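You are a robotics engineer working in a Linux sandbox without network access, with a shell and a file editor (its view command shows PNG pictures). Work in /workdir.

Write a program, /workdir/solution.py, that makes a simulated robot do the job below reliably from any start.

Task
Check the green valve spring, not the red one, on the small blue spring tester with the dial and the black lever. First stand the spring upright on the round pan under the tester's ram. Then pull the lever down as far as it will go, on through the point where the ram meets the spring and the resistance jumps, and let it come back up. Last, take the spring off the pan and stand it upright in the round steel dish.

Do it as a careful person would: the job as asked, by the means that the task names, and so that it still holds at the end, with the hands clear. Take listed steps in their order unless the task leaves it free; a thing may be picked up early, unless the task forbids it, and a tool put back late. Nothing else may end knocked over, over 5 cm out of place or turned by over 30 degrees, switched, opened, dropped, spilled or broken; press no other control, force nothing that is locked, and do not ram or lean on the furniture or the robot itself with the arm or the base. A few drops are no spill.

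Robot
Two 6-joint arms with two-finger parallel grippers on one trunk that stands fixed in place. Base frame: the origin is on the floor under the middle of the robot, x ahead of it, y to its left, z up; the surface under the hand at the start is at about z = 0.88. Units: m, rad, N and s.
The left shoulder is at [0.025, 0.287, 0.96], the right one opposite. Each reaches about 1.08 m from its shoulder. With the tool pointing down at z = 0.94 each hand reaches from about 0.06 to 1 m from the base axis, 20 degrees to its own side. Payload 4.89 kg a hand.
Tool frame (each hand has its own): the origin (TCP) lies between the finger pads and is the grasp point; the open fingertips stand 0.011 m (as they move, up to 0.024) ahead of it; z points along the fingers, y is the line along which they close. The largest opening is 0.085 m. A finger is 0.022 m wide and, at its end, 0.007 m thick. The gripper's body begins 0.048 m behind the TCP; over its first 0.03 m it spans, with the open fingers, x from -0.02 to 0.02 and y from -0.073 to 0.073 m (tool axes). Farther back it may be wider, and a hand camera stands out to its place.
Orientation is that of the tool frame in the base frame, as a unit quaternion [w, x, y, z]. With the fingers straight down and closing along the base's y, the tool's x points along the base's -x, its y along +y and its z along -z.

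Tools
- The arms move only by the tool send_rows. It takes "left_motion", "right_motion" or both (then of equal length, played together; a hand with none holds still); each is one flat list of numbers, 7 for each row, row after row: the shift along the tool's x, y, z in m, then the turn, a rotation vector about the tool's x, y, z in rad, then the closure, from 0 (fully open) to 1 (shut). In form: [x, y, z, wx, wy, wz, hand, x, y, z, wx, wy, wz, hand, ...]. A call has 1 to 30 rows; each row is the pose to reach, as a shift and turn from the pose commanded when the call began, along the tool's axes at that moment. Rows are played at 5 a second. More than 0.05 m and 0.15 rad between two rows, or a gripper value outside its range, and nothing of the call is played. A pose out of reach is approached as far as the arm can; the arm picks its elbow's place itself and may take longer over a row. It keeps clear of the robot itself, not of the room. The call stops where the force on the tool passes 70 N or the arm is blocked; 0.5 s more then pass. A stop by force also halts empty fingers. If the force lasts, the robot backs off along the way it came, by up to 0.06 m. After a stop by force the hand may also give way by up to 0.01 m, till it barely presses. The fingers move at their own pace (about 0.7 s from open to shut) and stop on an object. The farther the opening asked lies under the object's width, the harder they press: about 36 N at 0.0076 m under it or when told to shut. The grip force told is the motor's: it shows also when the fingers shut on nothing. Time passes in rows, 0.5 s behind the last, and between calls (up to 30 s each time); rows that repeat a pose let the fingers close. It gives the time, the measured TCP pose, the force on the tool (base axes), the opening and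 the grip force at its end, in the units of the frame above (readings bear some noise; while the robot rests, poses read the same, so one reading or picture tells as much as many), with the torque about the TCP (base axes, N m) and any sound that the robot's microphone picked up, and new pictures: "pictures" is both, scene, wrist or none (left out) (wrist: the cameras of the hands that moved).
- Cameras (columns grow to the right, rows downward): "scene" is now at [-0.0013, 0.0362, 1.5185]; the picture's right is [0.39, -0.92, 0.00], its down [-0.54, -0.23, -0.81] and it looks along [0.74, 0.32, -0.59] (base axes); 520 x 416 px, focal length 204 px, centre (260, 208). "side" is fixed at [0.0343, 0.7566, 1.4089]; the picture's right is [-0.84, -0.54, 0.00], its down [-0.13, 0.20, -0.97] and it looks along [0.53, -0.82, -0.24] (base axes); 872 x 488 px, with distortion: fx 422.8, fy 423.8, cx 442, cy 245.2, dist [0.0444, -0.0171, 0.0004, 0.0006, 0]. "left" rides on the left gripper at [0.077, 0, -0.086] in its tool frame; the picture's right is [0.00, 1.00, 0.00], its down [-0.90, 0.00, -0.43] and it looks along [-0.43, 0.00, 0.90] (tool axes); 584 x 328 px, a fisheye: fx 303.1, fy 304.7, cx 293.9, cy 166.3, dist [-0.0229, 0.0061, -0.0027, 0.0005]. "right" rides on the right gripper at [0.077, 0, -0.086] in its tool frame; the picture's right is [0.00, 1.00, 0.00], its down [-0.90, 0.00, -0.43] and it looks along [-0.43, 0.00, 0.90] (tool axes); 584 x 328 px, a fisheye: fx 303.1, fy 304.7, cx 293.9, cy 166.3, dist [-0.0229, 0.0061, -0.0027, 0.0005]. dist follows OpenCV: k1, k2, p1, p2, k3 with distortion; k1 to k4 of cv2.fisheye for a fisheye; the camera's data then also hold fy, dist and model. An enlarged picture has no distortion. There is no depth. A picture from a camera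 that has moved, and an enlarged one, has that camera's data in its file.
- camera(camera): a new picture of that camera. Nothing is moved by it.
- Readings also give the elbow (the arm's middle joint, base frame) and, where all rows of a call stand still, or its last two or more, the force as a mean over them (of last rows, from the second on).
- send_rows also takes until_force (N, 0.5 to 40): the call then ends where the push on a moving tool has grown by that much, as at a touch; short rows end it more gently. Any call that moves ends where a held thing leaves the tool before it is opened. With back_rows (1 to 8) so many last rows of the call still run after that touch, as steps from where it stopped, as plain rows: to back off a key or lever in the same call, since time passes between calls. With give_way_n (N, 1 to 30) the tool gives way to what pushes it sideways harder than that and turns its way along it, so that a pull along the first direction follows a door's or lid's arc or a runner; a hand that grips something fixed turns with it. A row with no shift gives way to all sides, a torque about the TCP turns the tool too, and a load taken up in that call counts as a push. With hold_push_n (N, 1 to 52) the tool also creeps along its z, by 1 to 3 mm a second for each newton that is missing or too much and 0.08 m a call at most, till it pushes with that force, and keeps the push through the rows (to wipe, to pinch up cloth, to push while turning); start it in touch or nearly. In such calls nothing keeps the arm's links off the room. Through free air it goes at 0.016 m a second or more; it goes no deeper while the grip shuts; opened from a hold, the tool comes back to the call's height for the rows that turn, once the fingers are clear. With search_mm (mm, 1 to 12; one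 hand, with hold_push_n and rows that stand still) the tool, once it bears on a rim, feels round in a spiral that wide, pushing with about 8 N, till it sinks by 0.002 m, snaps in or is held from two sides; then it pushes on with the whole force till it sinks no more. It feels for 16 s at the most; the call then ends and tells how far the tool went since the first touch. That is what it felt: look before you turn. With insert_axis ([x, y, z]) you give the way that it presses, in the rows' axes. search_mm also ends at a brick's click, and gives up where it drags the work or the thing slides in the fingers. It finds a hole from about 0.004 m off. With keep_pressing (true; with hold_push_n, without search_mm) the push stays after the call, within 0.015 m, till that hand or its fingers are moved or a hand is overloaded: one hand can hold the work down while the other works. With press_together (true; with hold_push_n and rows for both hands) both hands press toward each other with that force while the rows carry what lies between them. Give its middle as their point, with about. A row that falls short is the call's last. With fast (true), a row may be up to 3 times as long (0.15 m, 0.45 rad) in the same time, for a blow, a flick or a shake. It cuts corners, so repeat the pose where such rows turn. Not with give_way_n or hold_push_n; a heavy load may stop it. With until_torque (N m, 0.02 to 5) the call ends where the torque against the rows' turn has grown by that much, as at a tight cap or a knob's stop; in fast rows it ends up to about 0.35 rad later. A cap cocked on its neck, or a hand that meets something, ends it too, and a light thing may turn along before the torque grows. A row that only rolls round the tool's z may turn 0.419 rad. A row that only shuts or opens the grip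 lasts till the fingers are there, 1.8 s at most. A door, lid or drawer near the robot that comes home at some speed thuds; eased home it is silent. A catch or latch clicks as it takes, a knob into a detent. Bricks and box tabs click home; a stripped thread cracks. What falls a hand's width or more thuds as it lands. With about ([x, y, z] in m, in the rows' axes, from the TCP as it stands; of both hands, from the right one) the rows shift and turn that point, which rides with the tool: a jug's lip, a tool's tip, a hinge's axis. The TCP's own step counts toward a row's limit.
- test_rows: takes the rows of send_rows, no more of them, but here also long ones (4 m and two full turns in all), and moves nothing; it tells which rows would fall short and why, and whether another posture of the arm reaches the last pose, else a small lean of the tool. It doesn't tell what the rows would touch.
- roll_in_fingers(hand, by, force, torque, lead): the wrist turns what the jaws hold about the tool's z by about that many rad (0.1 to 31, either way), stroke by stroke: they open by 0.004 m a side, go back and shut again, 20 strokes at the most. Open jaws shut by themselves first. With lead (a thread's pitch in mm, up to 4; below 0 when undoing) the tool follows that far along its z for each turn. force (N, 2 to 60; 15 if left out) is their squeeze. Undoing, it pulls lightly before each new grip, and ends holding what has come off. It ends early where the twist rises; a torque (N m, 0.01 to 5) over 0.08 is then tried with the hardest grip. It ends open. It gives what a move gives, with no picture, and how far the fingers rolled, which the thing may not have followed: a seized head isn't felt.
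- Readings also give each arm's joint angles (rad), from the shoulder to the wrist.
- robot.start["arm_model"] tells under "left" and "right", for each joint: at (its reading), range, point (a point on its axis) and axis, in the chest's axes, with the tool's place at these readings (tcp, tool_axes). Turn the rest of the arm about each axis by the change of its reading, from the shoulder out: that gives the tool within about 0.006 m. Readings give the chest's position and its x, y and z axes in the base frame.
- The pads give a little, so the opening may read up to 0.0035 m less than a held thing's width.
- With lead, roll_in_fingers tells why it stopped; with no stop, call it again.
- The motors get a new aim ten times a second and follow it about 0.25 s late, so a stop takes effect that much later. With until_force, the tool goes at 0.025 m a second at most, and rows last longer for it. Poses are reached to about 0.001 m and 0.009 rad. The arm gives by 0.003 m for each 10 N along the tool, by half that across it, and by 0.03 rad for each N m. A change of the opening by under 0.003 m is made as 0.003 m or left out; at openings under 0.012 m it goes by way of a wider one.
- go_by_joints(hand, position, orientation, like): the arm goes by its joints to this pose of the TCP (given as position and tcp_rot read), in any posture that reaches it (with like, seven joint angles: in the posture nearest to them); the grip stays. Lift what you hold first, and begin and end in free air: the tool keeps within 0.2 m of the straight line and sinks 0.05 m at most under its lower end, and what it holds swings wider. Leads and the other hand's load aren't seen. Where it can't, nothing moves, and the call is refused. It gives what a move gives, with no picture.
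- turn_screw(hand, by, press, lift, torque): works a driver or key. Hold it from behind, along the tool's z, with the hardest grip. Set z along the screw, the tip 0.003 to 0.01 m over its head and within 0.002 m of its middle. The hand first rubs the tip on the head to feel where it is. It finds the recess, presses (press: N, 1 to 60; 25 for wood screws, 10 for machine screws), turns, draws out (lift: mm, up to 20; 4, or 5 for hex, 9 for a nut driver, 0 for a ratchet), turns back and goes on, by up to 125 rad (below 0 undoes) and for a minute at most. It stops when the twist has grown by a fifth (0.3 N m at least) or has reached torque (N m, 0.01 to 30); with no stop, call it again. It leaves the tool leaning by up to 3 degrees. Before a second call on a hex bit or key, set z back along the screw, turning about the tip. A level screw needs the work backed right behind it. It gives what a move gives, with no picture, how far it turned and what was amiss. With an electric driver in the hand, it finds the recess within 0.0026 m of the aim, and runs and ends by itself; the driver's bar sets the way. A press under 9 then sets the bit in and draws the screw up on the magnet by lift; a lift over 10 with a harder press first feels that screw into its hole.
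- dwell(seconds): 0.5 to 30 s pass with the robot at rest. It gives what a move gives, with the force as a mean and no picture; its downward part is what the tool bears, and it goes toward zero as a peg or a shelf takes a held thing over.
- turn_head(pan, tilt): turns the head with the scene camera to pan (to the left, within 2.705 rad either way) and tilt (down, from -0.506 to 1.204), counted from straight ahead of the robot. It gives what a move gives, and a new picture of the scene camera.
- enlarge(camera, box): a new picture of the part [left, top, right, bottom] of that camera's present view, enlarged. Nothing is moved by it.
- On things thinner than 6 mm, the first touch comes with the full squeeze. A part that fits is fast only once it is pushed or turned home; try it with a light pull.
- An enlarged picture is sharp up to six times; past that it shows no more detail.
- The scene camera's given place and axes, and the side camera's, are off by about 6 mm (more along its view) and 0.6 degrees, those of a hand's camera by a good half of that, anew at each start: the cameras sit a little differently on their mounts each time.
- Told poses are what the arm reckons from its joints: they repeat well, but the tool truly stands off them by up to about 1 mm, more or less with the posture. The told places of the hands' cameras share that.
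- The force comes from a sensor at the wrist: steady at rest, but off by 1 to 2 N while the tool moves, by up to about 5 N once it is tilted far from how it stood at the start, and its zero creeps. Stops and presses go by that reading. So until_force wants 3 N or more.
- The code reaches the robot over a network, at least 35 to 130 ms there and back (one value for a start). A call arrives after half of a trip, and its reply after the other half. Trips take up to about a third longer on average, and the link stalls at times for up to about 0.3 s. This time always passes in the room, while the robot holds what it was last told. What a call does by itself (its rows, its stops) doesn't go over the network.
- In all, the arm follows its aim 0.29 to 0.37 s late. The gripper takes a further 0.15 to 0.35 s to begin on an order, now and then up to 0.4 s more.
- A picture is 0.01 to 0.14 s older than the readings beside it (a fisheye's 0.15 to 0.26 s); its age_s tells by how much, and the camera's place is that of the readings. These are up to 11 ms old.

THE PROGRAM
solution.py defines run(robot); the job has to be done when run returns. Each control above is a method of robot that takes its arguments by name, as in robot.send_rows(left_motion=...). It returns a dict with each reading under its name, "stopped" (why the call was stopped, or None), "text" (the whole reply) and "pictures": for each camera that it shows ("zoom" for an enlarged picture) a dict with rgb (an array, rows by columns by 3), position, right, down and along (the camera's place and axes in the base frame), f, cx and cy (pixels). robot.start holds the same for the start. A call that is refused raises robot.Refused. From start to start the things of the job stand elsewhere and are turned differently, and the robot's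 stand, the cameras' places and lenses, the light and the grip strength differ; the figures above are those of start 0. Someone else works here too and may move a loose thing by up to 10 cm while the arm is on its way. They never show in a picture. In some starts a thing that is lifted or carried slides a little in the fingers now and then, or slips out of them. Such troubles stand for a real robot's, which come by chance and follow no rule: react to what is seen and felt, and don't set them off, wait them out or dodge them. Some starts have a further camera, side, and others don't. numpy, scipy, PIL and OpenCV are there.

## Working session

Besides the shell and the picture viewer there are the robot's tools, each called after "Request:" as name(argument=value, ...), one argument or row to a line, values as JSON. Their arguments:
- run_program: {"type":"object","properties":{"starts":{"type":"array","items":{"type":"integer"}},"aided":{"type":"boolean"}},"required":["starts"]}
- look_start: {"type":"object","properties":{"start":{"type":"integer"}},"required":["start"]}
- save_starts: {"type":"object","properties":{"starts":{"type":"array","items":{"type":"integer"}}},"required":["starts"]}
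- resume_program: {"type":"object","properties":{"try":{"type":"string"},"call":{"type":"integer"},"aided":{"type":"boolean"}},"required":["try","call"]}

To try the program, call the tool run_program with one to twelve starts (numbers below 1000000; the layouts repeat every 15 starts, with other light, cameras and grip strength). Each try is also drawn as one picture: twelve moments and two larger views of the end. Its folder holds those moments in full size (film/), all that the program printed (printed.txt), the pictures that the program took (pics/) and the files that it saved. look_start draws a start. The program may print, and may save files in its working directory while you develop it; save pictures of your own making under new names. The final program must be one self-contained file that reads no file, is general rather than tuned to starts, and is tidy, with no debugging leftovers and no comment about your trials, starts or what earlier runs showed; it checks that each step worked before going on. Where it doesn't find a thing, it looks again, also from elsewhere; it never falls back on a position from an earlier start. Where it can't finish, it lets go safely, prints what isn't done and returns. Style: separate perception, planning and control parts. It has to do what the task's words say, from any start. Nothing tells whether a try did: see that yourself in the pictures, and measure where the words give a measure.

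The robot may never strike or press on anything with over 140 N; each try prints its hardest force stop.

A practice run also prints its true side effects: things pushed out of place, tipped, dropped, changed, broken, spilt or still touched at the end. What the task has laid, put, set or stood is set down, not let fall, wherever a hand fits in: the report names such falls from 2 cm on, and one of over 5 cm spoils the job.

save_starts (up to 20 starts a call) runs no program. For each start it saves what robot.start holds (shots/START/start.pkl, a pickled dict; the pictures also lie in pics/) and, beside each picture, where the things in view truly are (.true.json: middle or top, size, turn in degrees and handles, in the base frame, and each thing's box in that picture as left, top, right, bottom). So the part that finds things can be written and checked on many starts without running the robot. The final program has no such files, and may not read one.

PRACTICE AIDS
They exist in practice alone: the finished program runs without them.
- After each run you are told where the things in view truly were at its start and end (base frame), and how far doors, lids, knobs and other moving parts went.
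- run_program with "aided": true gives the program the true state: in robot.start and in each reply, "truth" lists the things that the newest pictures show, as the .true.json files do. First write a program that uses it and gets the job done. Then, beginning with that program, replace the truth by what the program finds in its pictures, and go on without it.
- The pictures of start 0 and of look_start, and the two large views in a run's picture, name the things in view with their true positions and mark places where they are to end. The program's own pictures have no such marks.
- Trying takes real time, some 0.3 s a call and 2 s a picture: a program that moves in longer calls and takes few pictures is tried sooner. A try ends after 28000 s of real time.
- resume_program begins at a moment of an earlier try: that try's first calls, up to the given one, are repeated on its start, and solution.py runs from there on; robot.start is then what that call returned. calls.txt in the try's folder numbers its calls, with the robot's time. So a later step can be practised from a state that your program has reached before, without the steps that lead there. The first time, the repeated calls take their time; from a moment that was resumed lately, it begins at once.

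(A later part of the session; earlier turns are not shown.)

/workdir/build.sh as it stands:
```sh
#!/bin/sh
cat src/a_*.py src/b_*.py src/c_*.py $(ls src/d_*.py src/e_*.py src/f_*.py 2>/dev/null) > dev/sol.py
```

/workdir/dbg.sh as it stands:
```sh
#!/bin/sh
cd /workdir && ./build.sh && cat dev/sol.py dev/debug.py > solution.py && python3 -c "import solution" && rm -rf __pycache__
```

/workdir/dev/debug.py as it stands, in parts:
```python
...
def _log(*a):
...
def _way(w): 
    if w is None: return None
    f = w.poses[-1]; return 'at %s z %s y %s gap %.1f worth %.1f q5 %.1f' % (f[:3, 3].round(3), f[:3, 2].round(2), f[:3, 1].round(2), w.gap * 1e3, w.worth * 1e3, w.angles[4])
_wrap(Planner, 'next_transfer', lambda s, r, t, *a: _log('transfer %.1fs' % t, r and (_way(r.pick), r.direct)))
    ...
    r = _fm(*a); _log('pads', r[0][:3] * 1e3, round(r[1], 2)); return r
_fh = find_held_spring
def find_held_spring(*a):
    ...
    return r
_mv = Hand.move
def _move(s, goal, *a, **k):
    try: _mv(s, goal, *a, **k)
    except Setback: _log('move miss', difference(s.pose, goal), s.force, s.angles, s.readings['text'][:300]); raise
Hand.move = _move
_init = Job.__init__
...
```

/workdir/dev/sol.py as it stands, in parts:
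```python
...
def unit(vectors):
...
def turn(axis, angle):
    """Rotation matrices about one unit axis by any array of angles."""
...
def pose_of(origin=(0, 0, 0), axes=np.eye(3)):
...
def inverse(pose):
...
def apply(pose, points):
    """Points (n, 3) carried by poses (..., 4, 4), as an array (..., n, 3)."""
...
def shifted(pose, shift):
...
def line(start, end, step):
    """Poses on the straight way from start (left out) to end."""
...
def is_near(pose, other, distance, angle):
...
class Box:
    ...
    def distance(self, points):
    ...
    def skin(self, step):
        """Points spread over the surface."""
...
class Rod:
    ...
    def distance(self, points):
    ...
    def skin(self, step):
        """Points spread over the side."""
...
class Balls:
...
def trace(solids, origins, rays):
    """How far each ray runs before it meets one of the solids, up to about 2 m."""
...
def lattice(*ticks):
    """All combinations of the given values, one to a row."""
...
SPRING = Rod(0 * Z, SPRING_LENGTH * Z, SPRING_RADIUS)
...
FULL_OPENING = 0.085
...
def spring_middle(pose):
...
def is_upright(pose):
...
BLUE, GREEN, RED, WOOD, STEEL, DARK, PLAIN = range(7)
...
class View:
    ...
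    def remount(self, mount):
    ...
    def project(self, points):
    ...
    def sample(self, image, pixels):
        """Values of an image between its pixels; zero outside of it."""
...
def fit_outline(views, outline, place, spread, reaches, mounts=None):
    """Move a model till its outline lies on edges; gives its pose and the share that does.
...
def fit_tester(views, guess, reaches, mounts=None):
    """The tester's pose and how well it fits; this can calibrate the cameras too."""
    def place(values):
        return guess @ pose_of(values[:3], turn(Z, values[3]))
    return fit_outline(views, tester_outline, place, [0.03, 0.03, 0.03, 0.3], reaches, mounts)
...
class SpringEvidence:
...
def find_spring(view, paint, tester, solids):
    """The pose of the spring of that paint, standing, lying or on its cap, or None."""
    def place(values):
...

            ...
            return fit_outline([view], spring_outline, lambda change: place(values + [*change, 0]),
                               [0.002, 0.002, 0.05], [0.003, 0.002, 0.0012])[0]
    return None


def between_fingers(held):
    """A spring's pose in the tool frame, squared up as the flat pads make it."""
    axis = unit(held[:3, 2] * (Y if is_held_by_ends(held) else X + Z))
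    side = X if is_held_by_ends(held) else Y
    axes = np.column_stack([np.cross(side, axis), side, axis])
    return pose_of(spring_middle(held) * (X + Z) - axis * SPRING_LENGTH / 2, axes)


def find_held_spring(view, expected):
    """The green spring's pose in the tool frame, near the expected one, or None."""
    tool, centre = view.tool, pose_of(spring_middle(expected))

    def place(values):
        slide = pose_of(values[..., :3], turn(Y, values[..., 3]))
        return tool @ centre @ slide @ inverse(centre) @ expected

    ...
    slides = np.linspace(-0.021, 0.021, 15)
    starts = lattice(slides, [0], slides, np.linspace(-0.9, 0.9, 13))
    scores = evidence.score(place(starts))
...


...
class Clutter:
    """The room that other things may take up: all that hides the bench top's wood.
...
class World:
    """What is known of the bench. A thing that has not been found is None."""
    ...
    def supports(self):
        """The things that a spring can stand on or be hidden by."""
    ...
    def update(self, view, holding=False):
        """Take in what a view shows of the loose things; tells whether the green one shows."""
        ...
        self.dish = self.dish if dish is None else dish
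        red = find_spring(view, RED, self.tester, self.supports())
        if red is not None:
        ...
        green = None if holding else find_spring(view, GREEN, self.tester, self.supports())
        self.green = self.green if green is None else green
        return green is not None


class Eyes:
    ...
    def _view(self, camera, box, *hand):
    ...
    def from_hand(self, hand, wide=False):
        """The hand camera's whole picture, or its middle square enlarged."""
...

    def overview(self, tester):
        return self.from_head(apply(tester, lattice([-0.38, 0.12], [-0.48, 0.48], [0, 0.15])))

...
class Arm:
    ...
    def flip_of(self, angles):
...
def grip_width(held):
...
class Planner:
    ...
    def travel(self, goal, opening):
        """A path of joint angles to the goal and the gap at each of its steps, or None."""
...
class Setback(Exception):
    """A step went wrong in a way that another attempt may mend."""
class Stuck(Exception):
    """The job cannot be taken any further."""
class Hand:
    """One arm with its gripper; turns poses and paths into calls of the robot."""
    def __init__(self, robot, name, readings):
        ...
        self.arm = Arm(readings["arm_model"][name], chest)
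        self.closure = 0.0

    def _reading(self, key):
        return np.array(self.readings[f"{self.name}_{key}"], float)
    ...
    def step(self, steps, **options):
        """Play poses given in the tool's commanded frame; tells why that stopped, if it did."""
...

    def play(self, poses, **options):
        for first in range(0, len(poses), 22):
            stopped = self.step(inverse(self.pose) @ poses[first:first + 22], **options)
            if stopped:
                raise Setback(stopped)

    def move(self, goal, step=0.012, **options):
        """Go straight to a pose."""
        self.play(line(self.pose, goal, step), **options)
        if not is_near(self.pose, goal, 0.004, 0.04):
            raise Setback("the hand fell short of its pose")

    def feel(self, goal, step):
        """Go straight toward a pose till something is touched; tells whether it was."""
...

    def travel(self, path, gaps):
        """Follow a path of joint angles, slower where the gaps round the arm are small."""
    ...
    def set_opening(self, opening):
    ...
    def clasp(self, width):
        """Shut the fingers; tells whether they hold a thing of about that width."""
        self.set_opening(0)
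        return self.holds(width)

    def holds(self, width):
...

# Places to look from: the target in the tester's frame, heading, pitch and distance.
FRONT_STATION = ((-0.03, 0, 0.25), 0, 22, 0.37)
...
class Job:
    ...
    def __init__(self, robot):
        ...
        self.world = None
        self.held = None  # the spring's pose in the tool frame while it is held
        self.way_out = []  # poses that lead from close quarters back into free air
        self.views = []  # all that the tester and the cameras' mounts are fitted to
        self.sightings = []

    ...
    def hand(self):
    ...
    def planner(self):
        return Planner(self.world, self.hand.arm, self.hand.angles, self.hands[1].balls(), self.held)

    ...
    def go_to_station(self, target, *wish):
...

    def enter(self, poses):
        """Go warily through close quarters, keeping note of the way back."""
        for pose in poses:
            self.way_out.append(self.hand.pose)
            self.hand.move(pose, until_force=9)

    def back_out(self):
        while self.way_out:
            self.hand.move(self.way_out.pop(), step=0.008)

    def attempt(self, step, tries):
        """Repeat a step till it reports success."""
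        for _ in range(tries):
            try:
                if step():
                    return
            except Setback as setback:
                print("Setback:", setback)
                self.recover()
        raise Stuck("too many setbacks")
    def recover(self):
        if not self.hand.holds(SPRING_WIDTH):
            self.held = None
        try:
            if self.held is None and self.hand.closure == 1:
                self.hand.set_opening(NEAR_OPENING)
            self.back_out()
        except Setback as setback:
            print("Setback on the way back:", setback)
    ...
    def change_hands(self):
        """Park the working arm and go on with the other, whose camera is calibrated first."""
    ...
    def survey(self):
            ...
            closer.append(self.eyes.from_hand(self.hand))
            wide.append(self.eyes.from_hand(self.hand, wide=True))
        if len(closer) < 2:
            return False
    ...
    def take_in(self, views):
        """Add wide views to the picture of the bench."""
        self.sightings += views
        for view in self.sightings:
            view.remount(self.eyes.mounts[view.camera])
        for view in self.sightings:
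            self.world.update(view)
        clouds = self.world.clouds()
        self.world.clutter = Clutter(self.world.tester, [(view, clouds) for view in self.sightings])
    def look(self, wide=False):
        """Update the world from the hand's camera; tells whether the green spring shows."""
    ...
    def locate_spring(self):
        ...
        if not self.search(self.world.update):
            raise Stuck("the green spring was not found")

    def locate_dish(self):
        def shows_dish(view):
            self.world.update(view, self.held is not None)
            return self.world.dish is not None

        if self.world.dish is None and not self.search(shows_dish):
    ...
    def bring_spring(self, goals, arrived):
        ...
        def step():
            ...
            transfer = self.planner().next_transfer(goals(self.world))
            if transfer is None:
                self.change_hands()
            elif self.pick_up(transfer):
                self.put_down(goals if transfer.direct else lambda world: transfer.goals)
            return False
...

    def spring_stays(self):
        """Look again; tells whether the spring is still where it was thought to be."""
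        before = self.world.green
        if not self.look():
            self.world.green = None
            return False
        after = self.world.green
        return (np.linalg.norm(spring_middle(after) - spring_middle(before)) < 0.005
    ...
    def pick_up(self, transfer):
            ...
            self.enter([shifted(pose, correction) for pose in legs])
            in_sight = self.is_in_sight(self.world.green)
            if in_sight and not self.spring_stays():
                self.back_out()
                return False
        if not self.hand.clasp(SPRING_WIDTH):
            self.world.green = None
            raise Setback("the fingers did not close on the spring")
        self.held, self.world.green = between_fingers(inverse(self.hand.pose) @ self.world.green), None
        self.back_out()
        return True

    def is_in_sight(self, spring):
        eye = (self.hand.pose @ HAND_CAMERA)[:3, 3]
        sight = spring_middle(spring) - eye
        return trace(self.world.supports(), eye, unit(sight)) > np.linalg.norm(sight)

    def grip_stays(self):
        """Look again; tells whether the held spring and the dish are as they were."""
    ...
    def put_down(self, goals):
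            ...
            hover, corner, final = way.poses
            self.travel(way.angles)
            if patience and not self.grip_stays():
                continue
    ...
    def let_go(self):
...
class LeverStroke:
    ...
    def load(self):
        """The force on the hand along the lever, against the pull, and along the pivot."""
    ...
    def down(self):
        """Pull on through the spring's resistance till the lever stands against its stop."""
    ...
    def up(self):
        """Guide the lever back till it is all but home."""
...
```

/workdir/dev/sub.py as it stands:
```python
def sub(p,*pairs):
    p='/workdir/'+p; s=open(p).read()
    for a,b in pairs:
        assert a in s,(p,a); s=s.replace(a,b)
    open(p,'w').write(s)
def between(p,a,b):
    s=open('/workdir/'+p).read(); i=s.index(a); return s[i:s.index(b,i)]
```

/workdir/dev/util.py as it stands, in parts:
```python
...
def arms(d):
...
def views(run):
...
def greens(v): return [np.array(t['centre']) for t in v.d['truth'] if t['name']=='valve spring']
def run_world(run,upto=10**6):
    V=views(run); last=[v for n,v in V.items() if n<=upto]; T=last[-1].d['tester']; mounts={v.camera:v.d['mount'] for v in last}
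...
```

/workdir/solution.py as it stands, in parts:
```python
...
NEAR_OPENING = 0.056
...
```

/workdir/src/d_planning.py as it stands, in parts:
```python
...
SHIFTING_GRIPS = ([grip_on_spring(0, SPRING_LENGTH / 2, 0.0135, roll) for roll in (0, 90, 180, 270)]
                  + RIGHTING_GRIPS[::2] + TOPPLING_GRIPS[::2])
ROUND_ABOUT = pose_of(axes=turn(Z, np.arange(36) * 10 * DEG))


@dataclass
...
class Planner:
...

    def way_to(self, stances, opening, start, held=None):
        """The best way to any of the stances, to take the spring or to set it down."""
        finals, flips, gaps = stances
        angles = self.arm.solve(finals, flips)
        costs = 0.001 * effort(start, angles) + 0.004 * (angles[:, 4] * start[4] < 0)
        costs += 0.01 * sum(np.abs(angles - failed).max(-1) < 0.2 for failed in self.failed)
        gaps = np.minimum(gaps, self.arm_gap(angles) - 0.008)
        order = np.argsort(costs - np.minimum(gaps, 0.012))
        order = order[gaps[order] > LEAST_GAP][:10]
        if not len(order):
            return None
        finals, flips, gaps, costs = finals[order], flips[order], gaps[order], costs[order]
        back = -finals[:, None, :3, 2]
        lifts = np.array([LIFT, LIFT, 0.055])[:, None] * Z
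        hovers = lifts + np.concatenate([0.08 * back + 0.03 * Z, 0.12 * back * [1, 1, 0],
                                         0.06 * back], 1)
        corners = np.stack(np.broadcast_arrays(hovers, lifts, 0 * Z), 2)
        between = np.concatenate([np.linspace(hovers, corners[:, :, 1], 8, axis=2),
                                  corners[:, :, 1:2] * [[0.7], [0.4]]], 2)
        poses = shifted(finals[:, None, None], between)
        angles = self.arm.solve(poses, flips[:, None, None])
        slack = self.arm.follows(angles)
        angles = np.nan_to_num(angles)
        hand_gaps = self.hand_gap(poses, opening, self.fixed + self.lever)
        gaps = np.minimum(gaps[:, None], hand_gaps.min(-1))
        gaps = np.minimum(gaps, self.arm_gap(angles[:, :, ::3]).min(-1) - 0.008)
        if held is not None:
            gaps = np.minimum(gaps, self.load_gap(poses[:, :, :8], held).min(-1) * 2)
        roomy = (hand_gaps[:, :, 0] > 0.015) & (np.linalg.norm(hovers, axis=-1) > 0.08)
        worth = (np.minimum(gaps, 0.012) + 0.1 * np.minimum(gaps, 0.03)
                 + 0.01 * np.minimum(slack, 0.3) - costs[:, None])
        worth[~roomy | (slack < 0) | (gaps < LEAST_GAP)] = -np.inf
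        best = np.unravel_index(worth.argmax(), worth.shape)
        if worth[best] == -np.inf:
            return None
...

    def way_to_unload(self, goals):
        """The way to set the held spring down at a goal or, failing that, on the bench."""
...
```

```bash
cd /workdir/dev && python3 - <<'E'
from sub import *
sub('src/d_planning.py',('''                  + RIGHTING_GRIPS[::2] + TOPPLING_GRIPS[::2])
''','''                  + RIGHTING_GRIPS[::2] + TOPPLING_GRIPS[::2]
                  + [grip_on_spring(0, SPRING_LENGTH / 2, 0.019, roll) @ pose_of(aside * X)
                     for roll, aside in product((90, 270), (-0.011, 0.011))])
'''))
E
cd .. && ./build.sh && cd dev && cat > p4.py <<'E'
from util import *
R={r[:2]:r for r in pickle.load(open('/tmp/p3.pkl','rb'))}
s,k=6,2; w=run_world(f'011_start{s}',18)[0]; A=arms(start(s)); w.green=R[s,k][-1]; o=A['left']; q=np.array([.3,.1,1.8,.2,-1.8,0])
pl=Planner(w,A['right'],q,Balls(o.balls(PARKED),o.ball_radii)); sp=pl.free_spots(w.green[:3,3]); print(apply(inverse(w.tester),sp))
print('pick',[len(pl.stances(w.green[None],g,.01)[0]) for g in RIGHTING_GRIPS+SHIFTING_GRIPS])
for p in sp:
    st=pose_of(p)
    print('stand',[(len(pl.stances(st[None],g,.022)[0]),bool(pl.way_to(pl.stances(st[None],g,.022),.056,q))) for g in RIGHTING_GRIPS+STANDING_GRIPS])
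    print('lies',[bool(pl.transfer(l,st[None],RIGHTING_GRIPS[2:3])) for l in lying_at(p)[::2]])
print('pan',[(len(pl.stances(pan_goals(w),g,.022)[0]),bool(pl.way_to(pl.stances(pan_goals(w),g,.022),.056,q))) for g in RIGHTING_GRIPS+STANDING_GRIPS])
print('dish',[(len(pl.stances(dish_goals(w),g,.022)[0]),bool(pl.way_to(pl.stances(dish_goals(w),g,.022),.056,q))) for g in RIGHTING_GRIPS+STANDING_GRIPS])
E
python3 p4.py
```

```text
[[-0.2  -0.08  0.  ]
 [-0.26 -0.08  0.  ]
 [-0.18 -0.02  0.  ]
 [-0.26 -0.02  0.  ]]
pick [0, 0, 0, 0, 0, 0, 2, 4, 2, 4, 0, 0, 0, 2, 2, 2, 4, 6, 6, 8]
stand [(21, False), (24, False), (31, True), (43, True), (32, True), (43, True), (27, False), (26, False), (28, False), (36, False), (44, True), (51, True), (68, False)]
lies [False, True, False, False, False, False]
stand [(23, True), (26, True), (28, True), (31, True), (27, True), (43, True), (28, True), (27, True), (28, True), (28, True), (37, True), (49, True), (68, False)]
lies [False, True, True, False, False, False]
stand [(14, False), (21, False), (26, True), (39, True), (33, True), (45, True), (16, False), (15, False), (16, False), (26, True), (44, True), (53, True), (68, False)]
lies [False, True, True, False, False, False]
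stand [(18, False), (26, False), (28, False), (43, True), (34, True), (44, True), (19, False), (19, False), (23, False), (31, False), (44, True), (52, True), (68, False)]
lies [False, False, False, False, False, False]
pan [(37, True), (31, True), (0, False), (0, False), (0, False), (0, False), (36, True), (36, True), (24, True), (0, False), (0, False), (0, False), (0, False)]
dish [(80, True), (390, True), (396, True), (401, True), (397, True), (359, True), (0, False), (166, True), (164, True), (402, True), (387, True), (343, True), (238, True)]
```

```bash
cd /workdir/dev && python3 - <<'E'
from sub import *
P='src/d_planning.py'
sub(P,(between(P,'    def way_to(self','    def way_to_unload'),'''    def way_to(self, stances, opening, start, held=None):
        """The best way to any of the stances, to take the spring or to set it down."""
        finals, flips, gaps = (np.repeat(values, len(APPROACHES), axis=0) for values in stances)
        lift, back, level_back, rise = np.tile(APPROACHES, (len(stances[0]), 1)).T[..., None]
        corners = lift * Z
        hovers = corners + rise * Z - finals[:, :3, 2] * (back + level_back * (X + Y))
        shifts = np.concatenate([np.linspace(hovers, corners, 8, axis=1),
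                                 corners[:, None] * [[0.7], [0.4], [0]]], 1)
        poses = shifted(finals[:, None], shifts)
        angles = self.arm.solve(poses, flips[:, None])
        slack = self.arm.follows(angles)
        bonus = (0.01 * np.minimum(slack, 0.3) - 0.001 * effort(start, angles[:, 0])
                 - 0.004 * (angles[:, 0, 4] * start[4] < 0) - 0.001 * (lift[:, 0] > 0.06)
                 - 0.01 * sum(np.abs(angles[:, -1] - failed).max(-1) < 0.2 for failed in self.failed))

        def worth(rows):
            return np.minimum(gaps[rows], 0.012) + 0.1 * np.minimum(gaps[rows], 0.03) + bonus[rows]

        def best(rows, count):
            rows = rows[gaps[rows] > LEAST_GAP]
            return rows[np.argsort(-worth(rows))[:count]]

        rows = best(np.flatnonzero((slack > 0) & (np.linalg.norm(hovers, axis=1) > 0.075)), 300)
        gaps[rows] = np.minimum(gaps[rows], self.arm_gap(angles[rows][:, ::5]).min(-1) - 0.008)
        if held is not None:
            rows = best(rows, 150)
            gaps[rows] = np.minimum(gaps[rows], 2 * self.load_gap(poses[rows, :8], held).min(-1))
        rows = best(rows, 32)
        hand_gaps = self.hand_gap(poses[rows], opening, self.fixed + self.lever)
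        gaps[rows] = np.minimum(gaps[rows], hand_gaps.min(-1)) * (hand_gaps[:, 0] > 0.015)
        return next((Way(poses[row, [0, 7, -1]], angles[row, 0], opening, worth(row))
                     for row in best(rows, 1)), None)

'''),
('''ROUND_ABOUT =''','''# Ways out of a grip: lift first, then back along the tool, back on the level, and up.
APPROACHES = ((LIFT, 0.08, 0, 0.03), (LIFT, 0, 0.12, 0), (0.055, 0.06, 0, 0), (0.065, 0.025, 0, 0))
ROUND_ABOUT ='''))
E
cd .. && ./build.sh && cd dev && python3 p4.py
```

```text
[[-0.2  -0.08  0.  ]
 [-0.26 -0.08  0.  ]
 [-0.18 -0.02  0.  ]
 [-0.26 -0.02  0.  ]]
pick [0, 0, 0, 0, 0, 0, 2, 4, 2, 4, 0, 0, 0, 2, 2, 2, 4, 6, 6, 8]
stand [(21, False), (24, False), (31, True), (43, True), (32, True), (43, True), (27, False), (26, False), (28, True), (36, False), (44, True), (51, True), (68, False)]
lies [False, True, False, False, False, False]
stand [(23, True), (26, True), (28, True), (31, True), (27, True), (43, True), (28, True), (27, True), (28, True), (28, True), (37, True), (49, True), (68, False)]
lies [False, True, True, False, False, False]
stand [(14, True), (21, True), (26, True), (39, True), (33, True), (45, True), (16, True), (15, True), (16, True), (26, True), (44, True), (53, True), (68, False)]
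lies [False, True, True, False, False, False]
stand [(18, False), (26, False), (28, False), (43, True), (34, True), (44, True), (19, False), (19, False), (23, False), (31, False), (44, True), (52, True), (68, False)]
lies [False, False, False, False, False, False]
pan [(37, True), (31, True), (0, False), (0, False), (0, False), (0, False), (36, True), (36, True), (24, True), (0, False), (0, False), (0, False), (0, False)]
dish [(80, True), (390, True), (396, True), (401, True), (397, True), (359, True), (0, False), (166, True), (164, True), (402, True), (387, True), (343, True), (238, True)]
```

```bash
cd /workdir/dev && cat > p5.py <<'E'
exec(open('p4.py').read().split("print('pick'")[0])
arm=pl.arm; L=arm.ball_links; Rr=arm.ball_radii
def comp(q):
    c=arm.balls(q); be=(L>=2)&(L<5); g=[(s.distance(c[be])-Rr[be]).min() for s in pl.fixed+pl.lever]+[(s.distance(c[L>=2])-Rr[L>=2]).min()-.03 for s in pl.robot]
    for i,o,sp in((L<=2,L==5,.018),(L<=1,L>=3,.033)): g.append((np.linalg.norm(c[i][:,None]-c[o],axis=-1)-Rr[i,None]-Rr[o]).min()-sp)
    return (np.array(g)*1e3).astype(int)
print([type(s).__name__ for s in pl.fixed+pl.lever+pl.robot])
for g in (STANDING_GRIPS[0],STANDING_GRIPS[-1]):
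    f,fl,ga=pl.stances(pose_of(sp[0])[None],g,.022); a=arm.solve(f,fl)
    for i in range(0,len(f),3 if len(f)<40 else 9): print(f[i,:3,2].round(1),a[i].round(2),int(ga[i]*1e3),comp(a[i]))
E
python3 p5.py
```

```text
[[-0.2  -0.08  0.  ]
 [-0.26 -0.08  0.  ]
 [-0.18 -0.02  0.  ]
 [-0.26 -0.02  0.  ]]
['Group', 'Group', 'Group', 'Box', 'Clutter', 'Group', 'Balls', 'Box', 'Rod']
[ 0.6  0.7 -0.4] [-1.43 -0.09  2.55  1.46  0.81  0.41] 4 [151 255  28  55 -47 191 501  74 204  40  25]
[ 0.2  0.9 -0.4] [-1.15  0.18  2.24  1.32  1.03  0.26] 7 [ 93 248  82  55 -27 138 579  95 301 103  93]
[-0.3  0.9 -0.4] [-0.9   0.35  1.99  1.19  1.27  0.13] 7 [ 32 223 151  55 -36  63 605 119 334  90 127]
[-0.9 -0.2 -0.4] [-0.29  0.92  1.58  4.52 -2.    2.95] 7 [-80  37 215 -44  57  31 601 126 390  -4  86]
[-0.8 -0.5 -0.4] [-0.16  0.41  1.92  1.26  2.19 -0.31] 5 [ 14  18 235  55  78  34 473 125 216  15 175]
[-0.3 -0.9 -0.4] [ 0.04  0.22  2.28  1.76  2.59 -0.76] 6 [ 96  18 163  55  62  81 412 119 132 -36 129]
[-0.  -0.9 -0.4] [ 0.1   0.19  2.55  2.51  2.73 -1.33] 7 [168  44 101  55  44 168 405 103 120  -1  47]
[ 0.2 -0.9 -0.4] [ 0.1   0.44  2.14 -0.38 -2.73  1.38] 7 [ 68  48 193  55 104 101 423  95 167 -10 102]
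[ 0.5 -0.8 -0.4] [ 0.    0.08  2.42  0.22 -2.5   0.6 ] 7 [130 123 134  55  35 111 406  84 114 -29  46]
[ 0.  0. -1.] [-0.63 -0.32  2.47  2.15  1.57  2.51] 12 [ 65 170 166 180 -49  40 350 120  50  73  74]
[ 0.  0. -1.] [-0.63  0.18  2.01 -0.95 -1.57 -1.33] 12 [  7 170 166 180  21   1 500 120 225  71 110]
[ 0.  0. -1.] [-0.63 -0.32  2.47  2.15  1.57  0.94] 12 [ 64 170 166 180 -49  39 350 120  50  73  74]
[-0.  0. -1.] [-0.63  0.18  2.01 -0.95 -1.57 -2.9 ] 12 [  7 170 166 180  21   1 500 120 225  71  86]
[-0. -0. -1.] [-0.63 -0.32  2.47  2.15  1.57 -0.8 ] 12 [ 64 170 166 180 -49  39 350 120  50  72  74]
[-0. -0. -1.] [-0.63  0.18  2.01 -0.95 -1.57  1.64] 12 [  7 170 166 180  21   1 499 120 225  71 110]
[ 0. -0. -1.] [-0.63 -0.32  2.47  2.15  1.57 -2.37] 12 [ 65 170 166 180 -49  40 350 120  50  73  74]
[ 0. -0. -1.] [-0.63  0.18  2.01 -0.95 -1.57 -0.1 ] 12 [  8 170 166 180  21   1 499 120 225  71 109]
```

```bash
cd /workdir/dev && python3 - <<'E'
from sub import *
P='src/c_things.py'
sub(P,
('''    """The pose of the spring of that paint, standing, lying or on its cap, or None."""''',
'''    """The pose of the spring of that paint in any stance, or None, and how well it fits."""'''),
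('''[0.003, 0.002, 0.0012])[0]
    return None
''','''[0.003, 0.002, 0.0012])
    return None, 0.0


def find_spring_by_outline(view, expected):
    """A spring's pose close to the expected one, for views that show no paint, or None."""
    pose, quality = fit_outline([view], spring_outline, lambda change: shifted(expected, [*change, 0]),
                                [0.003, 0.003], [0.005, 0.003, 0.002, 0.0012])
    return pose if quality > 0.7 else None


def is_in_sight(view, spring, solids):
    """Whether most of a spring would show in the view."""
    points = apply(spring, SPRING.skin(0.02))
    sights = points - view.eye
    unscreened = trace(solids, view.eye, unit(sights)) > np.linalg.norm(sights, axis=1) - 0.003
    return np.mean(unscreened * view.sample(view.free, view.project(points))) > 0.55
'''))
sub('src/c_world.py',
(between('src/c_world.py','        red = find_spring','        self.green = self.green if'),'''        red, quality = find_spring(view, RED, self.tester, self.supports())
        if red is not None:
            others = [old for old in self.reds
                      if np.linalg.norm(spring_middle(old) - spring_middle(red)) > 0.035]
            if quality > 0.6 or len(others) == len(self.reds):
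                self.reds = (*others, red)
        green = None if holding else find_spring(view, GREEN, self.tester, self.supports())[0]
'''))
sub('src/c_zeyes.py',('''    def overview(self, tester):''','''    def whole_scene(self):
        return self._view("scene", None)

    def overview(self, tester):'''))
P='src/e_control.py'
sub(P,
('''        self.closure = 0.0
''','''        self.closure = 0.0
        self.clasped = FULL_OPENING  # the opening at which the fingers last closed on something
'''),
(between(P,'    def play(','    def feel('),'''    def play(self, poses, **options):
        for first in range(0, len(poses), 22):
            part = poses[first:first + 22]
            stopped = self.step(inverse(self.pose) @ part, **options)
            if stopped or not is_near(self.pose, part[-1], 0.006, 0.06):
                raise Setback(stopped or "the hand fell short of its pose")

    def move(self, goal, step=0.012, **options):
        """Go straight to a pose."""
        self.play(line(self.pose, goal, step), **options)

'''),
(between(P,'        return self.holds(width)','# Places to look'),'''        self.clasped = self.opening
        return 0.6 * width < self.opening < width + 0.006

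    def still_holds(self):
        return self.closure == 1 and self.opening > self.clasped - 0.004


'''),
('''        self.way_out = []''','''        self.way = None  # the way that the hand last took to a grip
        self.failed = {hand.name: [] for hand in self.hands}  # postures where a way went wrong
        self.way_out = []'''),
('''self.hands[1].balls(), self.held)''','''self.hands[1].balls(), self.held,
                       self.failed[self.hand.name])'''),
(between(P,'    def enter(','    def back_out'),'''    def enter(self, poses):
        """Go warily through close quarters, keeping note of the way back."""
        for pose in poses:
            self.way_out.append(self.hand.pose)
            try:
                self.hand.move(pose, until_force=9)
            except Setback:
                if self.held is None or self.hand.still_holds():
                    flip = self.hand.arm.flip_of(self.hand.angles)
                    self.failed[self.hand.name].append(self.hand.arm.solve(self.way.poses[-1], flip))
                raise

    def go_to_hover(self, way):
        self.way = way
        if self.held is None:
            self.hand.set_opening(way.opening)
        self.travel(way.angles)

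'''),
(between(P,'        if not self.hand.holds(SPRING_WIDTH):\n            self.held = None','            self.back_out()\n        except'),'''        try:
            if self.hand.closure == 1 and (self.held is None or not self.hand.still_holds()):
                self.let_go()
'''),
('''            wide.append(self.eyes.from_hand(self.hand, wide=True))
''','''            wide += [self.eyes.from_hand(self.hand, wide=True), self.eyes.whole_scene()]
'''),
('''        for view in self.sightings:
            self.world.update(view)
        clouds = self.world.clouds()
        self.world.clutter = Clutter(self.world.tester, [(view, clouds) for view in self.sightings])
''','''        for view in sorted(views, key=lambda view: view.camera != "scene"):
            self.world.update(view, self.held is not None)
        self.sightings += [(view, self.world.clouds()) for view in views]
        self.world.clutter = Clutter(self.world.tester, self.sightings)
'''),
('''        self.sightings += views
        for view in self.sightings:
''','''        for view in views + [view for view, _ in self.sightings]:
'''),
('''            raise Stuck("the green spring was not found")
''','''            raise Stuck("the green spring was not found")
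        if not is_upright(self.world.green):
            middle = spring_middle(inverse(self.world.tester) @ self.world.green)
            with suppress(Setback):
                self.go_to_station(middle, 0, 62, 0.28)
                self.look()
'''),
(between(P,'    def spring_stays','        after = self.world.green'),'''    def spring_stays(self):
        """Look again; tells whether the spring is still where it was thought to be."""
        before, view = self.world.green, self.eyes.from_hand(self.hand)
        if not self.world.update(view) and is_in_sight(view, before, self.world.supports()):
            self.world.green = find_spring_by_outline(view, before)
            return self.world.green is not None
'''),
('''        self.hand.set_opening(NEAR_OPENING)
        self.travel(transfer.pick.angles)
''','''        self.go_to_hover(transfer.pick)
'''),
('''            in_sight = self.is_in_sight(self.world.green)
            if in_sight and not self.spring_stays():''','''            if not self.spring_stays():'''),
(between(P,'        if not self.hand.clasp(SPRING_WIDTH)','    def grip_stays'),'''        held, self.world.green = between_fingers(inverse(self.hand.pose) @ self.world.green), None
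        if not self.hand.clasp(grip_width(held)):
            raise Setback("the fingers did not close on the spring")
        self.held = held
        self.back_out()
        return True

'''),
("if not self.hand.holds(SPRING_WIDTH):\n            raise","if not self.hand.still_holds():\n            raise"),
('''            self.travel(way.angles)
            if patience''','''            self.go_to_hover(way)
            if patience'''),
('''        self.hand.set_opening(NEAR_OPENING)
        self.held = None
''','''        self.held = None
        self.hand.set_opening(self.way.opening)
'''),
('''        self.hand.set_opening(NEAR_OPENING)
        self.travel(way.angles)
''','''        self.go_to_hover(way)
'''),
('''            if transfer is None:
                self.change_hands()
''','''            if transfer is None:
                self.change_hands()
                self.world.green = None
'''))
sub('src/c_things.py',
('''    def place(values):
        slide = pose_of(values[..., :3], turn(Y, values[..., 3]))''','''    def place(values):
        slide = pose_of(values[..., :3], turn(Y, values[..., 3]))'''),
("starts = lattice(slides, [0], slides, np.linspace(-0.9, 0.9, 13))","starts = lattice(slides, [0], slides, [*np.linspace(-0.9, 0.9, 13), np.pi])"))
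sub('dev/debug.py',("'at %s z %s y %s gap %.1f worth %.1f q5 %.1f' % (f[:3, 3].round(3), f[:3, 2].round(2), f[:3, 1].round(2), w.gap * 1e3,","'at %s z %s y %s open %.0f worth %.1f q5 %.1f' % (f[:3, 3].round(3), f[:3, 2].round(2), f[:3, 1].round(2), w.opening * 1e3,"),
("s.readings['text'][:300]","''"),
("_mv = Hand.move\ndef _move(s, goal, *a, **k):\n    try: _mv(s, goal, *a, **k)","_mv = Hand.play\ndef _move(s, poses, *a, **k):\n    goal = poses[-1] if len(poses) else None\n    try: _mv(s, poses, *a, **k)"),("Hand.move = _move","Hand.play = _move"),
("_fh = find_held_spring","""_fo = find_spring_by_outline
def find_spring_by_outline(*a):
    r = _fo(*a); _log('by outline', r is not None); return r
_fh = find_held_spring"""))
E
cd .. && ./dbg.sh && grep -n "NEAR_OPENING\|SPRING_WIDTH" dev/sol.py; cd dev && cat > q1.py <<'E'
from util import *
rows=[]; rng=np.random.default_rng(0); ol=[]
for s in range(8):
    w,V=run_world(f'011_start{s}',18); seen=[]
    for n,v in V.items():
        if v.camera=='scene' or n<19 or any(np.allclose(v.tool,t,atol=3e-3) for t in seen): continue
        seen.append(v.tool); G=greens(v)
        for paint in (GREEN,RED):
            if paint==GREEN and v.d['held'] is not None: continue
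            p,q=find_spring(v,paint,w.tester,w.supports())
            if p is None or not G: continue
            e=min(np.linalg.norm((apply(p,[.017*Z])[0]-g)[:2]) for g in G)*1e3; rows.append((paint,e,q,s,n,p[2,2]))
            if paint==GREEN and e<4:
                f=lambda P: fit_outline([v],spring_outline,lambda c:shifted(P,[*c,0]),[.003,.003],[.005,.003,.002,.0012])[1]
                a=rng.uniform(0,6.28); ol.append((f(shifted(p,[.002,-.001,0])),f(shifted(p,rng.uniform(.012,.06)*np.array([np.cos(a),np.sin(a),0]))),is_in_sight(v,p,w.supports())))
R=np.array(rows); good=R[:,1]<4
print(len(R),'quality of good',np.percentile(R[good,2],[0,5,25,50,75])); print(R[~good].round(2)); print(np.percentile(np.array(ol,float),[0,5,25,50,75,95,100],axis=0).T)
v=views('011_start6')[21]; g=greens(v)[0]; P=pose_of([g[0],g[1],.882]); print(fit_outline([v],spring_outline,lambda c:shifted(P,[*c,0]),[.003,.003],[.005,.003,.002,.0012])[1])
E
python3 q1.py
```

```text
90 quality of good [0.4287 0.4764 0.6822 0.778  0.8345]
[[  2.   372.29   0.65   0.    21.     0.  ]
 [  2.     5.41   0.86   0.    31.     1.  ]
 [  1.     8.4    0.73   0.    41.     1.  ]
 [  1.     6.17   0.66   0.    82.     1.  ]
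 [  1.     8.7    0.68   0.    85.     1.  ]
 [  1.     4.63   0.69   0.    87.     1.  ]
 [  2.     4.19   0.     1.    26.     1.  ]
 [  1.     5.54   0.57   1.    81.     1.  ]
 [  1.     4.87   0.69   1.    84.     1.  ]
 [  2.   408.75   0.42   1.    97.     0.  ]
 [  1.     6.02   0.59   2.    21.     1.  ]
 [  1.     5.27   0.45   2.    26.     1.  ]
 [  1.    18.39   0.42   2.    41.     1.  ]
 [  1.     7.12   0.68   2.    80.    -1.  ]
 [  1.    12.42   0.6    2.    83.     1.  ]
 [  1.     6.29   0.36   2.    85.     0.  ]
 [  1.     5.09   0.65   3.    21.     1.  ]
 [  2.     6.19   0.73   3.    21.     1.  ]
 [  1.    12.7    0.86   3.    34.     0.  ]
 [  2.     5.52   0.68   3.    34.     1.  ]
 [  1.     8.08   0.55   3.    39.     0.  ]
 [  2.    23.43   0.59   3.    39.     0.  ]
 [  1.    23.85   0.29   3.    48.     0.  ]
 [  2.    56.3    0.71   3.    48.     1.  ]
 [  1.    18.35   0.34   3.    51.     0.  ]
 [  2.    57.44   0.83   3.    51.     1.  ]
 [  1.    23.81   0.56   3.    54.     0.  ]
 [  1.     5.79   0.6    4.    21.     1.  ]
 [  2.    12.72   0.5    4.    21.     1.  ]
 [  1.     4.43   0.6    4.    23.     1.  ]
 [  2.    13.55   0.89   4.    23.    -1.  ]
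 [  2.    11.95   0.66   4.    31.     1.  ]
 [  1.    12.02   0.58   4.    41.     1.  ]
 [  1.    10.52   0.83   4.    80.     1.  ]
 [  1.    13.4    0.56   4.    83.     1.  ]
 [  1.     5.93   0.52   4.    85.     1.  ]
 [  2.   587.14   0.48   4.    96.     0.  ]
 [  1.     6.19   0.65   4.   104.     1.  ]
 [  2.     5.6    0.75   5.    21.     1.  ]
 [  2.     5.48   0.63   5.    23.     1.  ]
 [  2.     4.77   0.     5.    36.     1.  ]
 [  2.     5.31   0.     5.    46.     1.  ]
 [  1.     4.69   0.7    5.    97.     1.  ]
 [  1.     5.85   0.76   5.   100.     1.  ]
 [  2.   457.28   0.     5.   122.     0.  ]
 [  1.     6.38   0.56   5.   125.     0.  ]
 [  2.    14.44   0.81   5.   125.     1.  ]
 [  1.     7.16   0.53   5.   128.     0.  ]
 [  2.    13.67   0.69   5.   128.     1.  ]
 [  1.     6.61   0.56   5.   131.     0.  ]
 [  1.     7.58   0.82   6.    26.     1.  ]
 [  1.     7.91   0.82   6.    33.     1.  ]
 [  1.     8.     0.82   6.    47.     1.  ]
 [  1.     7.78   0.83   6.    61.     1.  ]
 [  1.     7.9    0.82   6.    68.     1.  ]
 [  2.     4.55   0.79   6.    68.     1.  ]
 [  1.     7.08   0.81   6.    96.     1.  ]
 [  1.     6.13   0.6    7.    24.     1.  ]
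 [  2.     9.22   0.56   7.    24.     1.  ]
 [  1.     5.69   0.6    7.    28.     1.  ]
 [  2.     8.88   0.55   7.    28.     1.  ]]
[[0.454  0.5066 0.6593 0.7372 0.8185 0.9407 0.96  ]
 [0.     0.     0.0839 0.1461 0.2779 0.5075 0.7863]
 [1.     1.     1.     1.     1.     1.     1.    ]]
1.0
```

```bash
cd /workdir/dev && python3 - <<'E'
from sub import *
sub('dev/util.py',(open('util.py').read().split('def run_world')[1],'''(run,upto=None):
    V=views(run); ns=sorted(V); k=next(i for i in range(3,len(ns)) if V[ns[i]].camera!='scene' and np.any(V[ns[i]].d['mount'])); v1=V[ns[k]]
    T=v1.d['tester']; mounts={v1.camera:v1.d['mount'],'scene':np.zeros(6)}
    S=[V[ns[1]]]+[V[n] for n in ns[2:k] if V[n].d['wide']]
    fit_outline([V[ns[0]]],tester_outline,lambda x:T,[1.],[.015,.008,.005,.003],ms:={'scene':np.zeros(6)}); mounts.update(ms); w=World(T)
    for v in sorted(S,key=lambda v:v.camera!='scene'): v.remount(mounts[v.camera]); w.update(v)
    w.clutter=Clutter(T,[(v,w.clouds()) for v in S]); return w,V
'''))
E
sed -i "s/if v.camera=='scene' or n<19 or/if v.camera=='scene' or not np.any(v.d['mount']) or/" q1.py; python3 q1.py
```

```text
78 quality of good [0.     0.6058 0.7571 0.8148 0.8673]
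[[  2.   383.07   0.66   0.    21.     0.  ]
 [  1.     4.25   0.79   0.    85.     1.  ]
 [  2.   414.05   0.42   1.    97.     0.  ]
 [  1.    15.14   0.67   3.    34.     0.  ]
 [  2.    25.11   0.52   3.    39.     0.  ]
 [  2.   611.84   0.45   4.    96.     0.  ]]
[[0.5955 0.7219 0.7754 0.8312 0.8635 0.9502 0.9937]
 [0.     0.0063 0.1338 0.2433 0.3336 0.4642 0.587 ]
 [1.     1.     1.     1.     1.     1.     1.    ]]
1.0
```

```bash
cd /workdir; ls; wc -l src/*.py; cat build.sh dbg.sh lg.sh; nproc; free -g
```

```text
build.sh
dbg.sh
dev
lg.sh
mont.py
pics
runs
shots
solution.py
src
start0
summ.py
v
  209 src/a_geometry.py
  104 src/b_shapes.py
  324 src/c_perception.py
  267 src/c_things.py
   44 src/c_world.py
   58 src/c_zeyes.py
  414 src/d_planning.py
  507 src/e_control.py
 1927 total
#!/bin/sh
cat src/a_*.py src/b_*.py src/c_*.py $(ls src/d_*.py src/e_*.py src/f_*.py 2>/dev/null) > dev/sol.py
#!/bin/sh
cd /workdir && ./build.sh && cat dev/sol.py dev/debug.py > solution.py && python3 -c "import solution" && rm -rf __pycache__
#!/bin/sh
# lg.sh run_start from to
cut -c1-170 /workdir/runs/$1/printed.txt | grep -v '^ *$' | grep -v '  aim' | grep -v '^left_\|^right_\|^chest\|^head' | sed -n "${2:-1},${3:-60}p"
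2
               total        used        free      shared  buff/cache   available
Mem:               3           0           3           0           0           3
Swap:              0           0           0
```

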